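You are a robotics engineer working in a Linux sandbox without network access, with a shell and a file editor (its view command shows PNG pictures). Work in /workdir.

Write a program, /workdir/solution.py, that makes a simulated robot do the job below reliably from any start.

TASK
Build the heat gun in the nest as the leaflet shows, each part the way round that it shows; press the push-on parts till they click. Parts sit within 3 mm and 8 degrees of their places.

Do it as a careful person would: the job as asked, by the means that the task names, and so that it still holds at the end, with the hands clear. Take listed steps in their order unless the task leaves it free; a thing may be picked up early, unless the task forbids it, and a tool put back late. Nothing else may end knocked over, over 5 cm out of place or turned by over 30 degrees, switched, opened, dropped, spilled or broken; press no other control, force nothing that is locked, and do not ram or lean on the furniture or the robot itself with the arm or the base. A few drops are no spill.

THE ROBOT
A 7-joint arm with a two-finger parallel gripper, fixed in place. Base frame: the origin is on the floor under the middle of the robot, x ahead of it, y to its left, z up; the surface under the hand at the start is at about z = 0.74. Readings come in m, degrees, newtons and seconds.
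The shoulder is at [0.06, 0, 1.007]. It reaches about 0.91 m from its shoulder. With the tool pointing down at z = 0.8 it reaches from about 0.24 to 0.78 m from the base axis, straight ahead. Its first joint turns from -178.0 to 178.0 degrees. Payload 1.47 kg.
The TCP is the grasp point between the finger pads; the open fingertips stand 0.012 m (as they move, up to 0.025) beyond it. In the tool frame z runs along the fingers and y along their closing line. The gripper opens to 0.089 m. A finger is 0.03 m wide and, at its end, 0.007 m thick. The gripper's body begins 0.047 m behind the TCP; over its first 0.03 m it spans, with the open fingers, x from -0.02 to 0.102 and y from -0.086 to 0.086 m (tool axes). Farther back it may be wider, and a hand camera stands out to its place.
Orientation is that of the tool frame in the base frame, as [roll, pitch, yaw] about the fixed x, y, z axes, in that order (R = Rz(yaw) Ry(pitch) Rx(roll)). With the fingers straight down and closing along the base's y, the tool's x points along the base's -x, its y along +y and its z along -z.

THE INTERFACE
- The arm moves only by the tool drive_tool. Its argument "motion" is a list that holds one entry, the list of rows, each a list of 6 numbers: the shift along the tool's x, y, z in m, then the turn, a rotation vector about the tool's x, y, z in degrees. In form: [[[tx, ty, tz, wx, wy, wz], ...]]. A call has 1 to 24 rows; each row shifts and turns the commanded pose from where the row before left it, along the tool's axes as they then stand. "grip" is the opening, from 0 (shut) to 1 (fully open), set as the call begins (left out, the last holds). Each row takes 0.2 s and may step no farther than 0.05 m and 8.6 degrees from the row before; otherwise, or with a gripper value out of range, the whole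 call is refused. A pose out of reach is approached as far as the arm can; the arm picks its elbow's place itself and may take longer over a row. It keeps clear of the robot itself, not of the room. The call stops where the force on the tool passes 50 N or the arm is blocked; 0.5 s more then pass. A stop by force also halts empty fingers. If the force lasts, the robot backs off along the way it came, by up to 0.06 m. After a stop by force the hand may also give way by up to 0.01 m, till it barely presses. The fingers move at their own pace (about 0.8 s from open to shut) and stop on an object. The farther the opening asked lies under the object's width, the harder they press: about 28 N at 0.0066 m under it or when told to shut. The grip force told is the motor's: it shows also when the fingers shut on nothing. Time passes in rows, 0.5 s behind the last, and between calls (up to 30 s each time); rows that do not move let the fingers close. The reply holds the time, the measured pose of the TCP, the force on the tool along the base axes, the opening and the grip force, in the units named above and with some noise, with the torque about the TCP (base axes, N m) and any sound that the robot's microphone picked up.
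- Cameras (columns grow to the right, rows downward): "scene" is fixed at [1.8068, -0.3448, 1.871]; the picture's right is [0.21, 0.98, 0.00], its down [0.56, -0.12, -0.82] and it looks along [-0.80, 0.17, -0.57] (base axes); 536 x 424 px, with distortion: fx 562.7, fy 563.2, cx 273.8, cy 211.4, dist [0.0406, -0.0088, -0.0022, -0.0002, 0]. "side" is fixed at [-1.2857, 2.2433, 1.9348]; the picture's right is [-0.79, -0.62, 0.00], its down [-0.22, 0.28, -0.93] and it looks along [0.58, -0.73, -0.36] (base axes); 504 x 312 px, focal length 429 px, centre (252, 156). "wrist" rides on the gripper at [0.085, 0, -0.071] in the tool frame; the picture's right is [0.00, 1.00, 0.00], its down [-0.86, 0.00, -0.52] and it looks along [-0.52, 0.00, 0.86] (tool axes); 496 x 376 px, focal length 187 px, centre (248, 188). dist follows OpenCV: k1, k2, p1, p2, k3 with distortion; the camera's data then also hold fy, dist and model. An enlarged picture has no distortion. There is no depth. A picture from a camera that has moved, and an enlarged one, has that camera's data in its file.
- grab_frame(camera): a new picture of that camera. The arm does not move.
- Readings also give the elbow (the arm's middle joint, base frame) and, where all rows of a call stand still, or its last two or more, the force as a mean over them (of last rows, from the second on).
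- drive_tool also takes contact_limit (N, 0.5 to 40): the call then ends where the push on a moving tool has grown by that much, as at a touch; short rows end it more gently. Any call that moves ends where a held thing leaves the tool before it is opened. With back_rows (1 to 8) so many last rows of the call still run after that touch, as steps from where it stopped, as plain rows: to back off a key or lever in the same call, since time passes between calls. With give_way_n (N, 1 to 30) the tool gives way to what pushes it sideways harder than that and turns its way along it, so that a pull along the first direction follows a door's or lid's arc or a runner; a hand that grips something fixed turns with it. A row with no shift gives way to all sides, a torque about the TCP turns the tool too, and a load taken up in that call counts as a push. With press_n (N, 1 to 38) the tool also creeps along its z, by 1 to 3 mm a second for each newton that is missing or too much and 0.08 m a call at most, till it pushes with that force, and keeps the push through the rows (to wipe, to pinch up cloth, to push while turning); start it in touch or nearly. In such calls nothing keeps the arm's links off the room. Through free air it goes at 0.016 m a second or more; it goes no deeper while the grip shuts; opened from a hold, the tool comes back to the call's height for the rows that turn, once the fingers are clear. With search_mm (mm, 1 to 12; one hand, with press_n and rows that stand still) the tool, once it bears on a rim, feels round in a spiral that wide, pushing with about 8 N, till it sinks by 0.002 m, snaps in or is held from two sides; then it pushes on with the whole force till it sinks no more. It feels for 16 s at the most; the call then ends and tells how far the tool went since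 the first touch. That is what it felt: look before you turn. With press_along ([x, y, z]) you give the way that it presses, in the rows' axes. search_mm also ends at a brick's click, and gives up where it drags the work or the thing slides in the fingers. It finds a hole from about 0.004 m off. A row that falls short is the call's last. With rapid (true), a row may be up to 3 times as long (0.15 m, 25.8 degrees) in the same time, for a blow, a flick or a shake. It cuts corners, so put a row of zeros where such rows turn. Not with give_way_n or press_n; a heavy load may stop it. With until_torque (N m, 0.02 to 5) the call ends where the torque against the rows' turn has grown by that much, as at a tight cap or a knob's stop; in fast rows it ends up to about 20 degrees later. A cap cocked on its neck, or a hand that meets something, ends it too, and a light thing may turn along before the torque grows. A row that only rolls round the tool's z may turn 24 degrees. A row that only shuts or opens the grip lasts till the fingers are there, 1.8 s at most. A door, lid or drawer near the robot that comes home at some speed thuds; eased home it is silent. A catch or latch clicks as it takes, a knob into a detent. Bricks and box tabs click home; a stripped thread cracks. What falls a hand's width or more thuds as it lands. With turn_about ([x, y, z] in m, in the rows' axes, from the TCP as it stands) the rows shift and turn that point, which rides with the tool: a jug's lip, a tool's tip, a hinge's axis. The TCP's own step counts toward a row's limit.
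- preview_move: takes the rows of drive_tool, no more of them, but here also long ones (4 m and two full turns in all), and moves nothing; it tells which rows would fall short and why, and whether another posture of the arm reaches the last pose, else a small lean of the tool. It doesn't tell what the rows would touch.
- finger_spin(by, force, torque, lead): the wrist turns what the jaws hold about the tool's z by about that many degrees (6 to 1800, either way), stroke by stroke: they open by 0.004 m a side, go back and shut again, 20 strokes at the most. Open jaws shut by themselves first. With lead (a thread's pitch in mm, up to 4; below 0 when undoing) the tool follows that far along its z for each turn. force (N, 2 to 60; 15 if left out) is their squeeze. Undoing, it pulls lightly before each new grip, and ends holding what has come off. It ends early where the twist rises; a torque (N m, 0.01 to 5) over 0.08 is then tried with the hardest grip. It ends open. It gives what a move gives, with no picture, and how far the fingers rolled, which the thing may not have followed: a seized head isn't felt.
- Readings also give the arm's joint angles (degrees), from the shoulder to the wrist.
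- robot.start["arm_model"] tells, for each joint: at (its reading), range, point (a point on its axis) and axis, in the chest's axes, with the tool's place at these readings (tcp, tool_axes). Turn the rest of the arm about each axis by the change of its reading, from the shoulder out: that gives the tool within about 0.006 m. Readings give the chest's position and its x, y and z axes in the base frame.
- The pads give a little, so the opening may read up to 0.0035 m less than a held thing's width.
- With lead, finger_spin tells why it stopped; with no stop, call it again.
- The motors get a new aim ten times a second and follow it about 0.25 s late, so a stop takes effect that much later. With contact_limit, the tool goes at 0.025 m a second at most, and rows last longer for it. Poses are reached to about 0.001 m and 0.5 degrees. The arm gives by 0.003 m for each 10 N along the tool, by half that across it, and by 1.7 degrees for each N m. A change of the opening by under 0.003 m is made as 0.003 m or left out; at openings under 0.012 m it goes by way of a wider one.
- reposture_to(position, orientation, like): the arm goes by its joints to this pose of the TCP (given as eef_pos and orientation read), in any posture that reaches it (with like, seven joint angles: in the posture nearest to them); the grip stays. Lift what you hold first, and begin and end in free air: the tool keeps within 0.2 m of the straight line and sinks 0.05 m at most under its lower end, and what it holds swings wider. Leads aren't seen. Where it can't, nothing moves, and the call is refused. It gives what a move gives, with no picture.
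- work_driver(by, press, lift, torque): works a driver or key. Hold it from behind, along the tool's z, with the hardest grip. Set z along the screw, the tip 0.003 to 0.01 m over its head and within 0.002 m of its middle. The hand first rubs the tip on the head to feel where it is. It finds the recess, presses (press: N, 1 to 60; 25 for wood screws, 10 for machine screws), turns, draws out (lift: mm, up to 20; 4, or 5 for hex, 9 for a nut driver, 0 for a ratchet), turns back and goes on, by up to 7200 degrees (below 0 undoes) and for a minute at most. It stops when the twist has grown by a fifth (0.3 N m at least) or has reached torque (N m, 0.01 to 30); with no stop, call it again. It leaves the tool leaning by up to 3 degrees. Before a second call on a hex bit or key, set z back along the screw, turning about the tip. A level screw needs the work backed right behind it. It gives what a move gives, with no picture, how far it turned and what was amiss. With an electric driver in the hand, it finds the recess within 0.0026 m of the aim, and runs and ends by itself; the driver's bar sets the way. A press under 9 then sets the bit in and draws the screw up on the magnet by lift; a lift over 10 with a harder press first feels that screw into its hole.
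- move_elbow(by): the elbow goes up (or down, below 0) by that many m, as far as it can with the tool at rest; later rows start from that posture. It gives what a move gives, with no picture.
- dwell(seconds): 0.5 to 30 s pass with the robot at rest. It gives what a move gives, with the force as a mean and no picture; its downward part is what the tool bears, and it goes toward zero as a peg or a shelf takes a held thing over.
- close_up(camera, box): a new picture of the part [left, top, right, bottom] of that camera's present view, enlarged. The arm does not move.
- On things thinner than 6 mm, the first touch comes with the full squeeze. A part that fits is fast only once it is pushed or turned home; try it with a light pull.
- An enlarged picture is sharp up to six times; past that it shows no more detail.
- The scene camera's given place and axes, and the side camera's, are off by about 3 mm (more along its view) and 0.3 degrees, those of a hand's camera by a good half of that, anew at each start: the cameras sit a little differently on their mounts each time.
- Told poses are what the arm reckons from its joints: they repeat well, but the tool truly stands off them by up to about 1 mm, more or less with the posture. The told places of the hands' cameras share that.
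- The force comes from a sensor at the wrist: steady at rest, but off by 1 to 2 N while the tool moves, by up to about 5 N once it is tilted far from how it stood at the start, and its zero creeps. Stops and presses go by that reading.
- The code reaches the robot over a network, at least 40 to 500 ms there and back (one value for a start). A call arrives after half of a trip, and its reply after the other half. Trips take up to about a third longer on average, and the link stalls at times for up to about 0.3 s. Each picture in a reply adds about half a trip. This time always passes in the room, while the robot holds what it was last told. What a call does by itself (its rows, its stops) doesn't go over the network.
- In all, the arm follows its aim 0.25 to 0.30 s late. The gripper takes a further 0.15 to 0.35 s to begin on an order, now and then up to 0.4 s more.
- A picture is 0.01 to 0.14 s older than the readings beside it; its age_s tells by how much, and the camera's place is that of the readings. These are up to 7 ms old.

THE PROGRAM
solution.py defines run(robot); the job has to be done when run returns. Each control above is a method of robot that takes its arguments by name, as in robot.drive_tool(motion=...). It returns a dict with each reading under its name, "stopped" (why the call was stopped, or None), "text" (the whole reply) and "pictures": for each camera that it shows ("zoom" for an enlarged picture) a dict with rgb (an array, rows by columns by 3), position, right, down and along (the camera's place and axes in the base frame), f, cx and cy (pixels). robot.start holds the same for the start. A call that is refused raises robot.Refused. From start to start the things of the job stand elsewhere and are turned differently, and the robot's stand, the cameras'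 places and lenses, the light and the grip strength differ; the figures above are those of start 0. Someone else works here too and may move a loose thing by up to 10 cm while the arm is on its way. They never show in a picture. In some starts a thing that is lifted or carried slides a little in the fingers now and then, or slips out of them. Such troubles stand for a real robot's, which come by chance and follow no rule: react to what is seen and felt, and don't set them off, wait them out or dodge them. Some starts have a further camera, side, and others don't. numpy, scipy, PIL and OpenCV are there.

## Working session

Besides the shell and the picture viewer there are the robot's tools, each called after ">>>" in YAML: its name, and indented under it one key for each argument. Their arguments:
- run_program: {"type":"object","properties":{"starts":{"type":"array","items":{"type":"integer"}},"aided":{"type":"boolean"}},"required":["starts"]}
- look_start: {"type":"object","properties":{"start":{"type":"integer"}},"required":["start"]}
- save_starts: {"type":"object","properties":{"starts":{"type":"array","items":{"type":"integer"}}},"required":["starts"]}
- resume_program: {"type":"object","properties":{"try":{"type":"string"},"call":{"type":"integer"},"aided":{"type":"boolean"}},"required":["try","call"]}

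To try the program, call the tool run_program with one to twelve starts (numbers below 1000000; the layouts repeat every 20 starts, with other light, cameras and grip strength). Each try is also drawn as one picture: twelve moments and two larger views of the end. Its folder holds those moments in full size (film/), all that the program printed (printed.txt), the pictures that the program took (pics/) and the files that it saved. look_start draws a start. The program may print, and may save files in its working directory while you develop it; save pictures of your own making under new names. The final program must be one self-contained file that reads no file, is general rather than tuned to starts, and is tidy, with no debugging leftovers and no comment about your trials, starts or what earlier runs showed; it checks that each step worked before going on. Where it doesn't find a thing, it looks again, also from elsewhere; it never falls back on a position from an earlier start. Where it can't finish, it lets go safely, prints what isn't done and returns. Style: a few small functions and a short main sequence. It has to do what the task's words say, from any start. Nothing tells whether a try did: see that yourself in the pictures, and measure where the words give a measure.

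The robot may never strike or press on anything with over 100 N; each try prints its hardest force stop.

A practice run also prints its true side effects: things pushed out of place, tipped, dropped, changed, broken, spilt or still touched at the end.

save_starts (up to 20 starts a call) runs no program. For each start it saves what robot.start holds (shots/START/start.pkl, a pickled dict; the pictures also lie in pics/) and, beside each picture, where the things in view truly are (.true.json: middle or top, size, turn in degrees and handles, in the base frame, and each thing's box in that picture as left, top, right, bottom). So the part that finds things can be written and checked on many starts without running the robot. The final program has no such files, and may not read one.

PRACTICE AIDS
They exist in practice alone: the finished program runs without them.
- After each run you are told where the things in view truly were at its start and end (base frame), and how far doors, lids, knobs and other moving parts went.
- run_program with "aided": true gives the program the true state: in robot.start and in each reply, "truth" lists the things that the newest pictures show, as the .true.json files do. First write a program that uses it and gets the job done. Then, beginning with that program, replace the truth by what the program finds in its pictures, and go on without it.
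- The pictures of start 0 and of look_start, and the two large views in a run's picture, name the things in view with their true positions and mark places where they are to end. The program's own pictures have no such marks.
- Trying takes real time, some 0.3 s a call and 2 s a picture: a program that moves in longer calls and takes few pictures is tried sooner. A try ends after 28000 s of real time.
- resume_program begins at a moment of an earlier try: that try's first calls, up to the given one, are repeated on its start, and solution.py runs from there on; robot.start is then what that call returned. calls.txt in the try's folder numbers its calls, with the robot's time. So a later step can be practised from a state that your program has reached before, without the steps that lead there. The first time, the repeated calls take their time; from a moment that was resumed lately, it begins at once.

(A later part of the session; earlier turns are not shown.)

View /workdir/v/a.png

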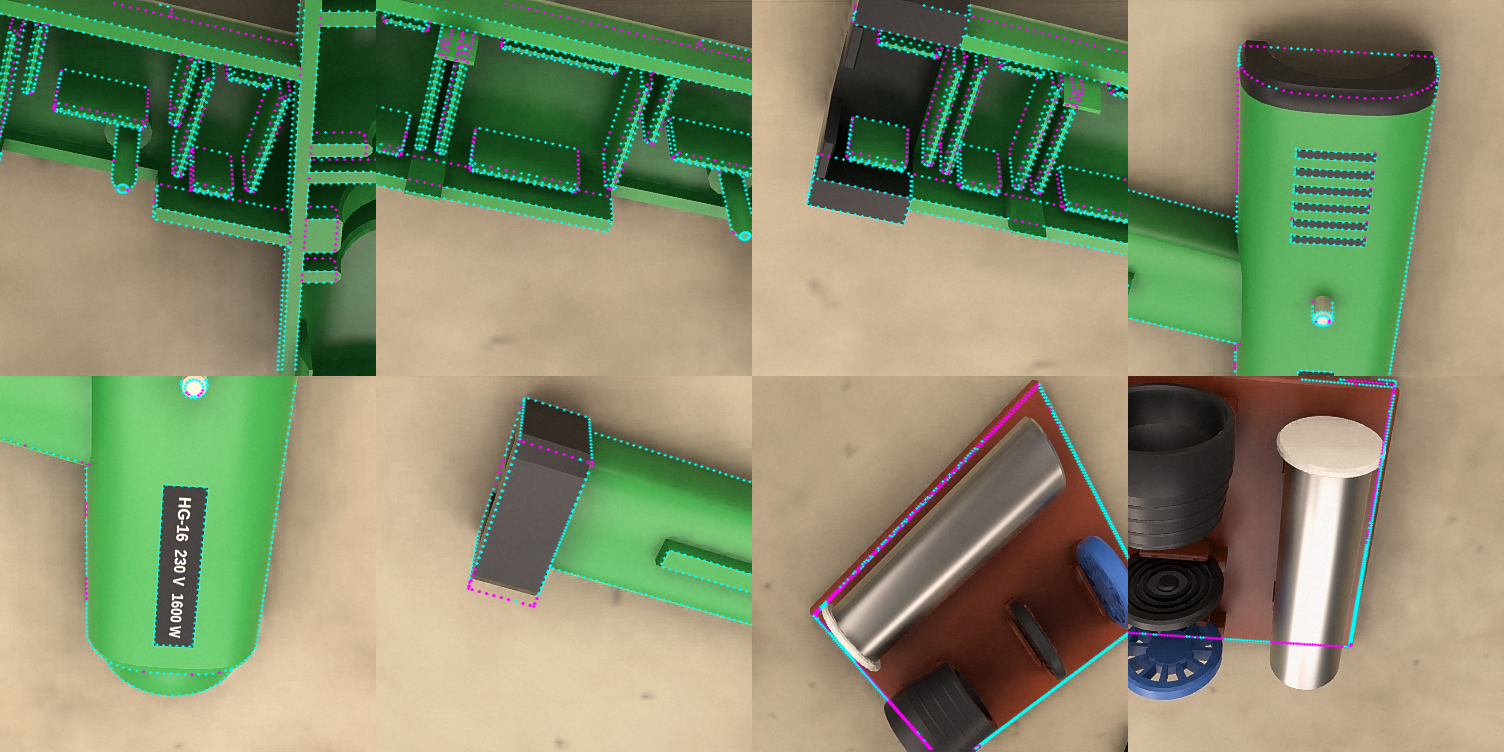

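View /workdir/v/b.png

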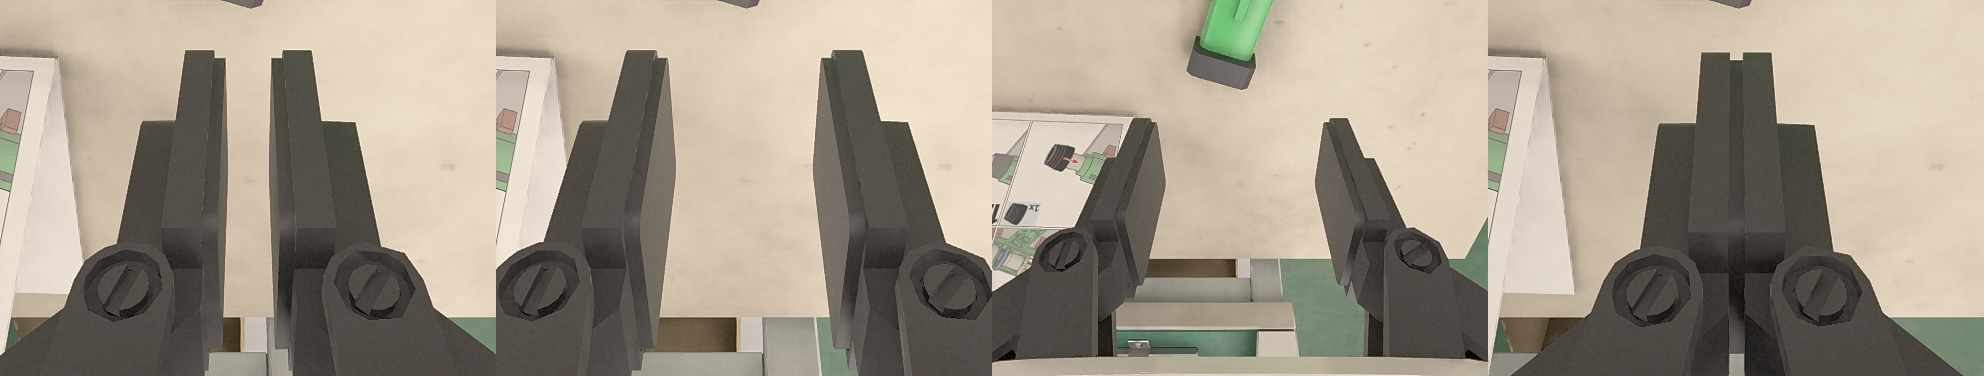

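```bash
cd /workdir && ls dev runs shots/0 && cat dev/lib1.py && cat dev/core.py
```

```text
dev:
__pycache__
core.py
dv.py
e1.py
e2.py
e3.py
e4.py
e5.py
lib0.py
lib1.py
mont.py
pf.py
sheet.py
t1.py
t2.py
t3.py
t4.py
t5.py
tr.py

runs:
002_start1
003_start0
004_start0
005_start15
006_start15
007_start15
008_start15
009_start15

shots/0:
pics
start.pkl
import numpy as np, cv2, pickle, time, os, sys
from scipy.spatial.transform import Rotation as Rot
np.set_printoptions(precision=4,suppress=True,linewidth=160)
def frame(p=(0,0,0),turn=(0,0,0)):
    T=np.eye(4); T[:3,:3]=Rot.from_rotvec(turn,degrees=True).as_matrix(); T[:3,3]=p; return T
def RZ(a): return frame(turn=(0,0,a))
def RY(a): return frame(turn=(0,a,0))
def RX(a): return frame(turn=(a,0,0))
inv=np.linalg.inv
def rotvec(T): return Rot.from_matrix(T[:3,:3]).as_rotvec(degrees=True)
def wrap(a): return (a+180)%360-180
def app(T,P): return np.asarray(P,float)@T[:3,:3].T+T[:3,3]
DOWN=RX(180)
CAM=np.array([0.085,0,-0.0718])
def polar(T):
    x,y,z=T[:3,3]; az=np.degrees(np.arctan2(y,x-0.06))
    L=RZ(-az)@T@DOWN; ax=np.cross([0,0,1],L[:3,2]); s=np.linalg.norm(ax)
    sw=ax/max(s,1e-9)*np.degrees(np.arctan2(s,L[2,2]))
    Q=frame(turn=-sw)@L
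    return np.array([np.hypot(x-0.06,y),az,z,sw[0],sw[1],np.degrees(np.arctan2(Q[1,0],Q[0,0]))])
def unpolar(q):
    return frame((0.06,0,0))@RZ(q[1])@frame((q[0],0,q[2]),(q[3],q[4],0))@RZ(q[5])@DOWN
def proj(p,X):
    d=np.array(X)-p['position']; z=d@p['along']
    return np.stack([p['cx']+p['f']*(d@p['right'])/z,p['cy']+p['f']*(d@p['down'])/z],-1)
class Arm:
    def __init__(s,robot):
        s.r=robot; s.last=robot.start; s.cmd=s.T
    @property
    def T(s):
        T=frame(s.last['eef_pos']); T[:3,:3]=Rot.from_euler('xyz',s.last['orientation'],degrees=True).as_matrix(); return T
    def run(s,poses,**kw):
        for i in range(0,len(poses),24):
            rows=[]
            for T in poses[i:i+24]:
                D=inv(s.cmd)@T; rows.append([*map(float,D[:3,3]),*map(float,rotvec(D))]); s.cmd=T
            s.last=s.r.drive_tool(motion=[rows],**kw)
            if s.last['stopped']:
                s.cmd=s.T; break
        return s.last
    def seg(s,A,B,step=0.04,ang=8):
        D=inv(A)@B; w=rotvec(D)
        n=max(1,int(np.ceil(max(np.linalg.norm(D[:3,3])/step,np.linalg.norm(w)/ang))))
        return [A@frame(D[:3,3]*k/n,w*k/n) for k in range(1,n+1)]
    def line(s,T,step=0.04,pad=0,**kw): return s.run(s.seg(s.cmd,T,step)+[T]*pad,**kw)
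    def go(s,T,pad=1,**kw):
        a,b=polar(s.cmd),polar(T)
        if abs(a[5])>150:
            j=s.last['joint angles'][6]
            if a[5]*j>0: a[5]-=360*np.sign(a[5])
        d=np.abs(b-a); n=int(max(1,np.linalg.norm([d[0],np.radians(d[1])*max(a[0],b[0]),d[2]])/0.045,(d[1]+d[5]+np.hypot(d[3],d[4]))/8.3))+1
        return s.run([unpolar(a+(b-a)*k/n) for k in range(1,n+1)]+[T]*pad,**kw)
    def camT(s):
        C=np.eye(4); C[:3,:3]=np.array([[0,1,0],[-0.8563,0,-0.5165],[-0.5165,0,0.8563]]).T; C[:3,3]=CAM
        return s.T@C
    def zoom(s,X,size):
        q=app(inv(s.camT()),X); u,v=248+187.3*q[0]/q[2],188+187.3*q[1]/q[2]
        h=min(188,max(31.4,187.3*size/2*np.linalg.norm(q)/q[2]**2)); w=h*496/376
        u=np.clip(u,w,496-w); v=np.clip(v,h,376-h)
        p=s.r.close_up(camera='wrist',box=[float(u-w),float(v-h),float(u+w),float(v+h)])['pictures']['zoom']
        p['tool']=s.T
        return p
    def show(s,t=''):
        l=s.last; print(t,l['time'],l['eef_pos'],l['orientation'],'F',l['contact_force'],'M',l['torque'],'gap',l['finger_gap'],l['grasp_force'],l['stopped'] or '',l.get('sound',''),l.get('sounds',''))
def view(X,heading,off,dist,lean=0):
    """tool pose: camera at dist from X, off degrees from the nadir, on the side `heading`"""
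    c=frame(X)@RZ(heading)@RY(off)@frame((0,0,dist))
    T=frame(c[:3,3])@RZ(heading)@RY(lean)@DOWN
    return T@frame(-CAM)
def reach(T):
    z=T[:3,2]; w=T[:3,3]-0.247*z-[0.06,0,1.007]; a=w@z; b=np.linalg.norm(w-a*z)
    return np.hypot(a,b-0.076)
def save(name,p):
    pickle.dump(p,open(name+'.pkl','wb'))
import cv2
import numpy as np
from scipy.spatial import ConvexHull
from scipy.spatial.transform import Rotation
np.set_printoptions(precision=2,suppress=True,linewidth=170)
inv, norm = np.linalg.inv, np.linalg.norm


def pose(x=0, y=0, z=0, rx=0, ry=0, rz=0):
    """A 4x4 pose from a shift and a rotation vector."""
    T = np.eye(4)
    T[:3, :3] = Rotation.from_rotvec([rx, ry, rz], degrees=True).as_matrix()
    T[:3, 3] = x, y, z
    return T


def unpose(T):
    return np.r_[T[:3, 3], Rotation.from_matrix(T[:3, :3]).as_rotvec(degrees=True)]


def apply(T, points):
    return np.asarray(points, float) @ T[:3, :3].T + T[:3, 3]


def unit(v):
    return v / (norm(v, axis=-1, keepdims=True) + 1e-12)


def prism(outline, z0, z1):
    return np.array([(x, y, z) for x, y in outline for z in (z0, z1)], float)


def box(x0, x1, y0, y1, z0, z1, bevel=0):
    """Corner points of a box whose top edges are bevelled."""
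    def ring(b):
        return [(x, y) for x in (x0 + b, x1 - b) for y in (y0 + b, y1 - b)]
    return np.r_[prism(ring(0), z0, z1 - bevel), prism(ring(bevel), z1, z1)]


def lathe(*profile, at=(0, 0), sides=32):
    """Points of a round solid from (radius, z) pairs."""
    a = np.linspace(0, 2 * np.pi, sides, endpoint=False)
    return np.concatenate([np.c_[at[0] + r * np.cos(a), at[1] + r * np.sin(a), 0 * a + z] for r, z in profile])


class Shape:
    """A union of coloured convex solids, with points along all their edges."""

    def __init__(self, *solids, step=1.5):
        self.solids, planes, edges = solids, [], []
        for _, points in solids:
            hull = ConvexHull(points)
            planes.append(np.unique(hull.equations.round(5), axis=0))
            n = hull.equations[:, :3]
            for i, k in np.argwhere(hull.neighbors > np.arange(len(n))[:, None]):
                j = hull.neighbors[i, k]
                if n[i] @ n[j] < 0.9999:
                    a, b = points[np.delete(hull.simplices[i], k)]
                    count = max(1, int(norm(b - a) / step))
                    edges += [np.r_[a + (b - a) * (m + 0.5) / count, unit(b - a), n[i], n[j]] for m in range(count)]
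        self.first = np.cumsum([0] + [len(p) for p in planes[:-1]])
        self.planes = np.concatenate(planes)
        self.edges = np.array(edges).reshape(-1, 4, 3)
        self.corners = np.concatenate([p for _, p in solids])

    def hides(self, points, eye):
        """Which points this shape hides from the eye."""
        gap = points @ self.planes[:, :3].T + self.planes[:, 3] + 0.03
        rate = unit(eye - points) @ self.planes[:, :3].T + 1e-9
        t = -gap / rate
        enter = np.maximum.reduceat(np.where(rate < 0, t, 0), self.first, axis=1)
        leave = np.minimum.reduceat(np.where(rate > 0, t, 1e9), self.first, axis=1)
        return (enter < leave).any(axis=1)

    def outline(self, eye):
        """Points and directions of the silhouettes and creases that show from the eye."""
        p, t, n1, n2 = self.edges.transpose(1, 0, 2)
        ray = unit(eye - p)
        a, b = (ray * n1).sum(1) > 0, (ray * n2).sum(1) > 0
        keep = ((a != b) | (a & ((n1 * n2).sum(1) < 0.87))) & (np.abs((ray * t).sum(1)) < 0.95)
        p, t = p[keep], t[keep]
        keep = ~self.hides(p, eye)
        return p[keep], t[keep]


class View:
    """A picture with its camera's pose."""

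    def __init__(self, pic):
        self.rgb = pic["rgb"]
        self.f, self.centre = pic["f"], np.array([pic["cx"], pic["cy"]]) - 0.5
        self.told = np.eye(4)
        self.told[:3] = np.array([pic["right"], pic["down"], pic["along"], np.array(pic["position"]) * 1000]).T
        self.told = pose(*unpose(self.told))
        self.camera = self.told
        image = cv2.GaussianBlur(np.log(self.rgb.astype(np.float32) + 25), (0, 0), 1.0)
        self.gx, self.gy = (cv2.Sobel(image, cv2.CV_32F, i, 1 - i, scale=1 / 8) for i in (1, 0))
        self.grain = float(np.median(norm(self.gx[::4, ::4], axis=2))) + 0.001

    def project(self, points):
        q = apply(inv(self.camera), points)
        return self.f * q[..., :2] / q[..., 2:] + self.centre

    def inside(self, uv, margin=3):
        return ((uv > margin) & (uv < np.array(self.rgb.shape[1::-1]) - margin)).all(-1)

    def strength(self, uv, normal):
        """How strong an edge with this normal is at each pixel position, 0 to 1."""
        uv = uv.astype(np.float32)
        gx, gy = (cv2.remap(g, uv, None, cv2.INTER_LINEAR) for g in (self.gx, self.gy))
        nx, ny = normal[:, 0, None, None], normal[:, 1, None, None]
        return np.maximum(norm(gx * nx + gy * ny, axis=2) - norm(gx * ny - gy * nx, axis=2), 0)


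def edge_match(view, shape, T, reach, others=()):
    """For the model's visible edge points: camera-frame points, picture normals, offsets to the edges seen, weights."""
    eye = view.camera[:3, 3]
    p, t = shape.outline(apply(inv(T), eye))
    p, t = apply(T, p), t @ T[:3, :3].T
    keep = view.inside(view.project(p))
    for other, U in others:
        keep[keep] = ~other.hides(apply(inv(U), p[keep]), apply(inv(U), eye))
    p, t = p[keep], t[keep]
    if not len(p):
        return p, np.zeros((0, 2)), np.zeros(0), np.zeros(0)
    uv = view.project(p)
    normal = unit(view.project(p + 0.1 * t) - uv)[:, ::-1] * [1, -1]
    q = apply(inv(view.camera), p)
    sigma = max(0.8, reach * view.f / np.median(q[:, 2]))
    s = np.arange(-int(2.5 * sigma) - 2, int(2.5 * sigma) + 3.0)
    g = view.strength(uv[:, None] + s[:, None] * normal[:, None], normal)
    left, mid, right = g[:, :-2], g[:, 1:-1], g[:, 2:]
    peak = (mid > left) & (mid >= right)
    at = s[1:-1] + np.where(peak, 0.5 * (right - left) / np.maximum(2 * mid - left - right, 1e-9), 0)
    w = peak * mid ** 2 / (mid ** 2 + (4 * view.grain) ** 2) * (mid / (mid + 0.03)) ** 0.5 * np.exp(-0.5 * (at / sigma) ** 2)
    total = w.sum(1)
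    return q, normal, (w * at).sum(1) / (total + 1e-9), total / (total + 0.15)


def fit(shape, T, views, free=(1, 1, 0, 0, 0, 1), axes=None, reaches=(2, 1.4, 1, .7, .5, .35, .25, .2, .15, .15), others=(), mount=None):
    axes = np.eye(3) if axes is None else axes[:3, :3]
    sigma = np.r_[np.array(free, float) * 5, np.zeros(6) if mount is None else [2, 2, 2, .2, .2, .2]] + 1e-5
    moved = np.zeros(12)
    for reach in reaches:
        H, b, count, weight = np.diag(sigma ** -2), -moved * sigma ** -2, 0, 0
        for view in views:
            if mount is not None:
                view.camera = view.told @ mount
            q, normal, offset, w = edge_match(view, shape, T, reach, others)
            C = view.camera[:3, :3]
            g = np.c_[normal, -(normal * q[:, :2]).sum(1) / q[:, 2]]
            lever = apply(view.camera, q) - T[:3, 3]
            J = np.c_[g @ C.T @ axes, np.radians(np.cross(lever, g @ C.T)) @ axes, -g, -np.radians(np.cross(q, g))]
            Jw = J.T * w / (0.3 + reach) ** 2
            H, b = H + Jw @ J, b + Jw @ (offset * q[:, 2] / view.f)
            count, weight = count + len(w), weight + w.sum()
        d = np.linalg.solve(H, b)
        moved += d
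        T = pose(*(T[:3, 3] + axes @ d[:3]), *(axes @ d[3:6])) @ pose(rx=0) @ pose(0, 0, 0, *unpose(T)[3:])
        if mount is not None:
            mount = mount @ pose(*d[6:])
    return T, weight / max(count, 1), mount
```

```bash
cd /workdir && cat dev/dv.py dev/tr.py dev/pf.py; cat solution.py; ls ph15 ph15b v
```

```text
from core import *
import pickle,glob
def load(pat,mount=np.eye(4)):
    vs=[]
    for f in sorted(glob.glob('/workdir/'+pat)):
        p=pickle.load(open(f,'rb')); v=View(p); v.camera=v.told@mount; v.name=f
        if 'tool' in p: v.tool=p['tool'].copy(); v.tool[:3,3]*=1000
        vs.append(v)
    return vs
def draw(v,items,sc=1,others=()):
    im=cv2.resize(np.ascontiguousarray(v.rgb[...,::-1]),None,fx=sc,fy=sc,interpolation=cv2.INTER_CUBIC)
    for s,T in items:
        q,n,o,w=edge_match(v,s,T,0.15,others)
        for u,ww in zip(v.project(apply(v.camera,q)),w):
            cv2.circle(im,tuple((((u+.5)*sc-.5)*16).astype(int)),12,(255,255,0) if ww>.4 else (255,0,255),-1,cv2.LINE_AA,4)
    return im
def grid(ims,n,out='/workdir/v/a.png'):
    ims=list(ims); ims+=[ims[0]*0]*(-len(ims)%n)
    cv2.imwrite(out,np.vstack([np.hstack(ims[i:i+n]) for i in range(0,len(ims),n)]))
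def rect(v,T,x0,x1,y0,y1,z,res=8,gamma=1,g=5):
    X,Y=np.meshgrid(x0+(np.arange(int((x1-x0)*res))+.5)/res,y1-(np.arange(int((y1-y0)*res))+.5)/res)
    uv=v.project(apply(T,np.stack([X,Y,0*X+z],-1))).astype(np.float32)
    im=cv2.remap(np.ascontiguousarray(v.rgb[...,::-1]),uv,None,cv2.INTER_CUBIC)
    im=(255*(im/255.)**gamma).astype('uint8')
    if g:
        for x in range(int(np.ceil(x0/g))*g,int(x1)+1,g):
            for y in range(int(np.ceil(y0/g))*g,int(y1)+1,g):
                cv2.circle(im,(int((x-x0)*res),int((y1-y)*res)),2 if x%10==0 and y%10==0 else 1,(255,0,255),-1)
            if x%10==0: cv2.putText(im,str(x),(int((x-x0)*res)-8,12),0,.42,(255,255,255),1,cv2.LINE_AA)
        for y in range(int(np.ceil(y0/10))*10,int(y1)+1,10): cv2.putText(im,str(y),(0,int((y1-y)*res)+4),0,.42,(255,255,255),1,cv2.LINE_AA)
    return im
import json,glob,collections
T=collections.defaultdict(dict)
for i in range(20):
    for f in glob.glob(f'/workdir/shots/{i}/pics/*.true.json'):
        for t in json.load(open(f))['things']: T[t['name']][i]=t
if __name__=='__main__':
  for n,d in T.items():
    print(n,{tuple(t['size']) for t in d.values()}, {k for t in d.values() for k in t}-{'name','centre','size','yaw','tilt','foot_top_z','box'})
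    print('  '+' | '.join(f"{i}:{t['centre'][0]:.2f},{t['centre'][1]:.2f},{t['centre'][2]:.3f} y{t['yaw']:.0f} t{t['tilt']}" for i,t in d.items()))
"""parametric model fit: build(P)->Shape"""
from dv import *
from scipy.spatial import cKDTree
M15=pose(-.1,.22,2.43,.14,-.05,.04)
def pfit(build,P,T,views,free=(1,1,0,0,0,1),reaches=(1.5,1,.7,.5,.35,.25,.2,.15),others=(),shift=0.3):
    P=dict(P); keys=list(P); K=len(keys); nv=len(views); cams=[v.camera.copy() for v in views]
    sig=np.r_[np.array(free)*5+1e-5,[3]*K,[shift+1e-5]*(3*nv)]; moved=np.zeros(len(sig))
    for reach in reaches:
        s=build(P); E=s.edges; tree=cKDTree(E[:,0]); D=[]
        def feat(E): 
            t=E[:,1]; return np.c_[E[:,0],5*(t[:,:,None]*t[:,None,:]).reshape(-1,9),5*(E[:,2]+E[:,3])]
        F=feat(E)
        for k in keys:
            E2=build({**P,k:P[k]+0.03}).edges; _,j=cKDTree(feat(E2)).query(F); d=E2[j,0]-E[:,0]
            d-=(d*E2[j,1]).sum(1)[:,None]*E2[j,1]; d/=0.03; d[norm(d,axis=1)>4]=0; D.append(d)
        D=np.array(D).reshape(K,-1,3) if K else np.zeros((0,len(E),3))
        H=np.diag(sig**-2); b=-moved*sig**-2; sc=[]
        for i,v in enumerate(views):
            q,n,o,w=edge_match(v,s,T,reach,others); C=v.camera[:3,:3]
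            if not len(q): continue
            g=np.c_[n,-(n*q[:,:2]).sum(1)/q[:,2]]@C.T; X=apply(v.camera,q); _,j=tree.query(apply(inv(T),X))
            J=np.zeros((len(q),len(sig))); J[:,:6]=np.c_[g,np.radians(np.cross(X-T[:3,3],g))]
            J[:,6:6+K]=np.einsum('kni,ni->nk',D[:,j],g@T[:3,:3]); J[:,6+K+3*i:9+K+3*i]=-g
            Jw=J.T*w/(.3+reach)**2; H+=Jw@J; b+=Jw@(o*q[:,2]/v.f); sc.append(w.mean())
        d=np.linalg.solve(H,b); moved+=d
        T=pose(*(T[:3,3]+d[:3]),*d[3:6])@pose(0,0,0,*unpose(T)[3:])
        for i,k in enumerate(keys): P[k]+=d[6+i]
        for i,v in enumerate(views): v.camera=pose(*d[6+K+3*i:9+K+3*i])@v.camera
    print(unpose(T),round(np.mean(sc),2),' '.join(f'{k}={v:.2f}' for k,v in P.items()))
    return build(P),T
class A(dict):
    __getattr__=dict.__getitem__
def S(f,**k): return lambda P: Shape(*[('',p) for p in f(A(P))],**k)
def crop(v,s,T,size=300):
    im=draw(v,[(s,T)]); return cv2.resize(im[:,60:436],(size,size),interpolation=cv2.INTER_AREA)
import sys; sys.path.insert(0,'/workdir/dev')
from lib1 import *
def run(robot):
    a=Arm(robot)
    import os; os.makedirs('/workdir/ph15b',exist_ok=True)
    def shots(name,pts,centre,views,size):
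        az=np.degrees(np.arctan2(centre[1],centre[0]-0.06))
        for k,(h,off,d) in enumerate(views):
            T=view(centre,h,off,d)
            if abs(wrap(h-az))>165: T=view(centre,h+np.sign(wrap(h-az))*-25,off,d)
            if reach(T)>0.64 or polar(T)[0]<0.2: print('skip',name,h); continue
            a.cmd=a.T; a.go(T,pad=2)
            for j,X in enumerate(pts): save(f'/workdir/ph15b/{name}{j}_{k}',a.zoom(np.array(X),size))
    L=frame((0.37,-0.13,0.77))@RZ(-93)
    V=[(0,0,0.2),(-3,38,0.2),(87,38,0.2),(-93,38,0.2),(150,38,0.2)]
    for n,pts in [('lr',[(-0.065,0.07,0)]),('lm',[(0,0.07,0)]),('lf',[(0.065,0.07,0)]),('h1',[(0,0.02,0)]),('h2',[(-0.012,-0.028,0)]),('h3',[(-0.022,-0.073,0)])]:
        P=app(L,pts); shots(n,P,P[0],V,0.075)
    a.line(frame((0,0,0.06))@a.cmd)
    V=[(0,0,0.22),(0,35,0.22),(90,35,0.22),(-90,35,0.22),(160,35,0.22)]
    for n,X in [('n1',(0.525,0.025,0.77)),('n2',(0.525,0.145,0.77)),('n3',(0.365,0.125,0.77))]: shots(n,[X],X,V,0.1)
    a.line(frame((0,0,0.06))@a.cmd)
    V=[(0,0,0.22),(0,35,0.22),(90,35,0.22),(-90,35,0.22),(180,35,0.22)]
    for n,X in [('u1',(0.525,0.365,0.765)),('u2',(0.525,0.465,0.765)),('u3',(0.6,0.405,0.765)),('u4',(0.665,0.39,0.765))]: shots(n,[X],X,V,0.11)
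    a.line(frame((0,0,0.06))@a.cmd)
    for g in [1,0.6,0.3,0.1,0]:
        a.line(a.cmd,grip=g,pad=3)
        save(f'/workdir/ph15b/fing{g}_0',a.zoom(app(a.T,(0,0,0.005)),0.11 if g>.5 else 0.06)); print(g,a.last['finger_gap'])
ph15:
air_grille_0.pkl
air_grille_1.pkl
air_grille_2.pkl
air_grille_3.pkl
air_grille_4.pkl
block_capacitor_0.pkl
block_capacitor_1.pkl
block_capacitor_2.pkl
block_capacitor_3.pkl
block_capacitor_4.pkl
ceramic_cutout_0.pkl
ceramic_cutout_1.pkl
ceramic_cutout_2.pkl
ceramic_cutout_3.pkl
fan_motor_0.pkl
fan_motor_1.pkl
fan_motor_2.pkl
fan_motor_3.pkl
fan_motor_4.pkl
fan_wheel_0.pkl
fan_wheel_1.pkl
fan_wheel_2.pkl
grip_pad_0.pkl
grip_pad_1.pkl
grip_pad_2.pkl
grip_pad_3.pkl
grip_pad_4.pkl
heat_shield_0.pkl
heat_shield_1.pkl
heat_shield_2.pkl
heat_shield_3.pkl
heat_shield_4.pkl
heater_cartridge_0.pkl
heater_cartridge_1.pkl
heater_cartridge_2.pkl
knob_0.pkl
knob_1.pkl
knob_2.pkl
knob_3.pkl
knob_4.pkl
lower_housing_half_0.pkl
lower_housing_half_1.pkl
lower_housing_half_2.pkl
lower_housing_half_3.pkl
lower_housing_half_4.pkl
mains_inlet_0.pkl
mains_inlet_1.pkl
mains_inlet_2.pkl
mains_inlet_3.pkl
mains_inlet_4.pkl
nest_0.pkl
nest_1.pkl
nest_2.pkl
nest_3.pkl
nest_4.pkl
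speed_board_0.pkl
speed_board_1.pkl
speed_board_2.pkl
spot_nozzle_0.pkl
spot_nozzle_1.pkl
spot_nozzle_2.pkl
trigger_0.pkl
trigger_1.pkl
trigger_2.pkl
trigger_3.pkl
trigger_4.pkl
trigger_switch_0.pkl
trigger_switch_1.pkl
trigger_switch_2.pkl
trigger_switch_3.pkl
trigger_switch_4.pkl
upper_housing_half_0.pkl
upper_housing_half_1.pkl
upper_housing_half_2.pkl
vane_ring_0.pkl
vane_ring_1.pkl
vane_ring_2.pkl
vane_ring_3.pkl
vane_ring_4.pkl

ph15b:
fing0.1_0.pkl
fing0.3_0.pkl
fing0.6_0.pkl
fing0_0.pkl
fing1_0.pkl
h10_0.pkl
h10_1.pkl
h10_2.pkl
h10_3.pkl
h10_4.pkl
h20_0.pkl
h20_1.pkl
h20_2.pkl
h20_3.pkl
h20_4.pkl
h30_1.pkl
h30_2.pkl
h30_3.pkl
h30_4.pkl
lf0_0.pkl
lf0_1.pkl
lf0_2.pkl
lf0_3.pkl
lf0_4.pkl
lm0_0.pkl
lm0_1.pkl
lm0_2.pkl
lm0_3.pkl
lm0_4.pkl
lr0_0.pkl
lr0_1.pkl
lr0_2.pkl
lr0_3.pkl
lr0_4.pkl
n10_0.pkl
n10_1.pkl
n10_2.pkl
n10_3.pkl
n10_4.pkl
n20_0.pkl
n20_1.pkl
n20_2.pkl
n20_3.pkl
n20_4.pkl
n30_0.pkl
n30_1.pkl
n30_2.pkl
n30_3.pkl
n30_4.pkl
u10_0.pkl
u10_1.pkl
u10_2.pkl
u10_3.pkl
u10_4.pkl
u20_0.pkl
u20_1.pkl
u20_2.pkl
u20_3.pkl
u20_4.pkl
u30_0.pkl
u30_2.pkl
u30_3.pkl
u30_4.pkl
u40_0.pkl
u40_3.pkl
u40_4.pkl

v:
a.png
b.png
c.png
d.png
leaf0.png
leaf1.png
leaf2.png
leaf3.png
m_scene0.png
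m_scene1.png
m_wrist0.png
m_wrist1.png
```

View /workdir/v/leaf0.png

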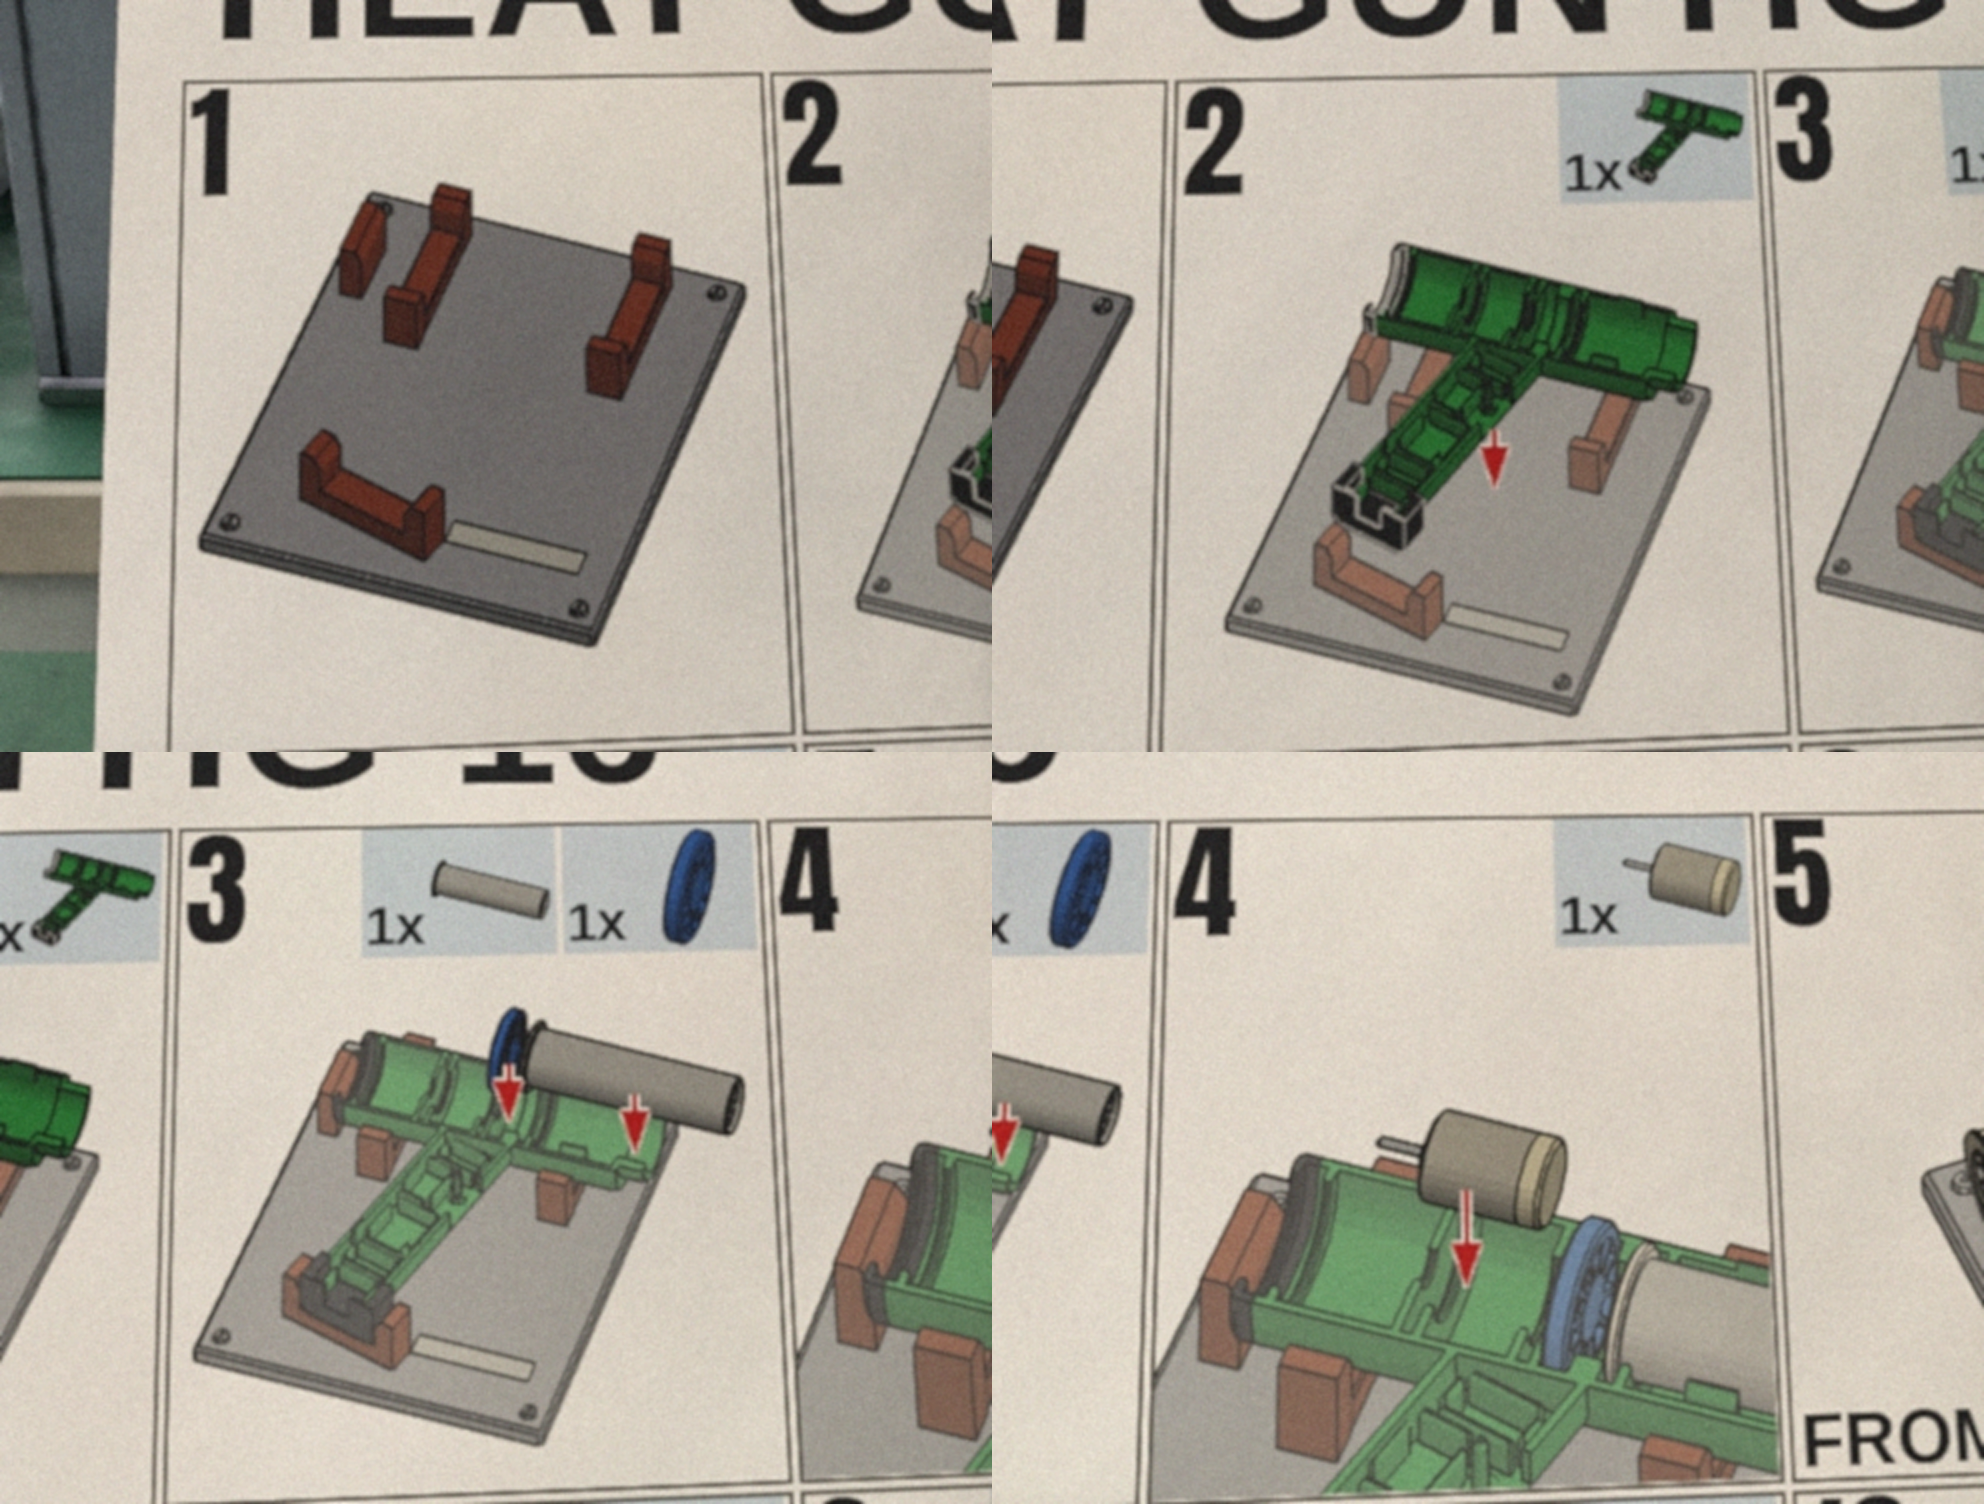

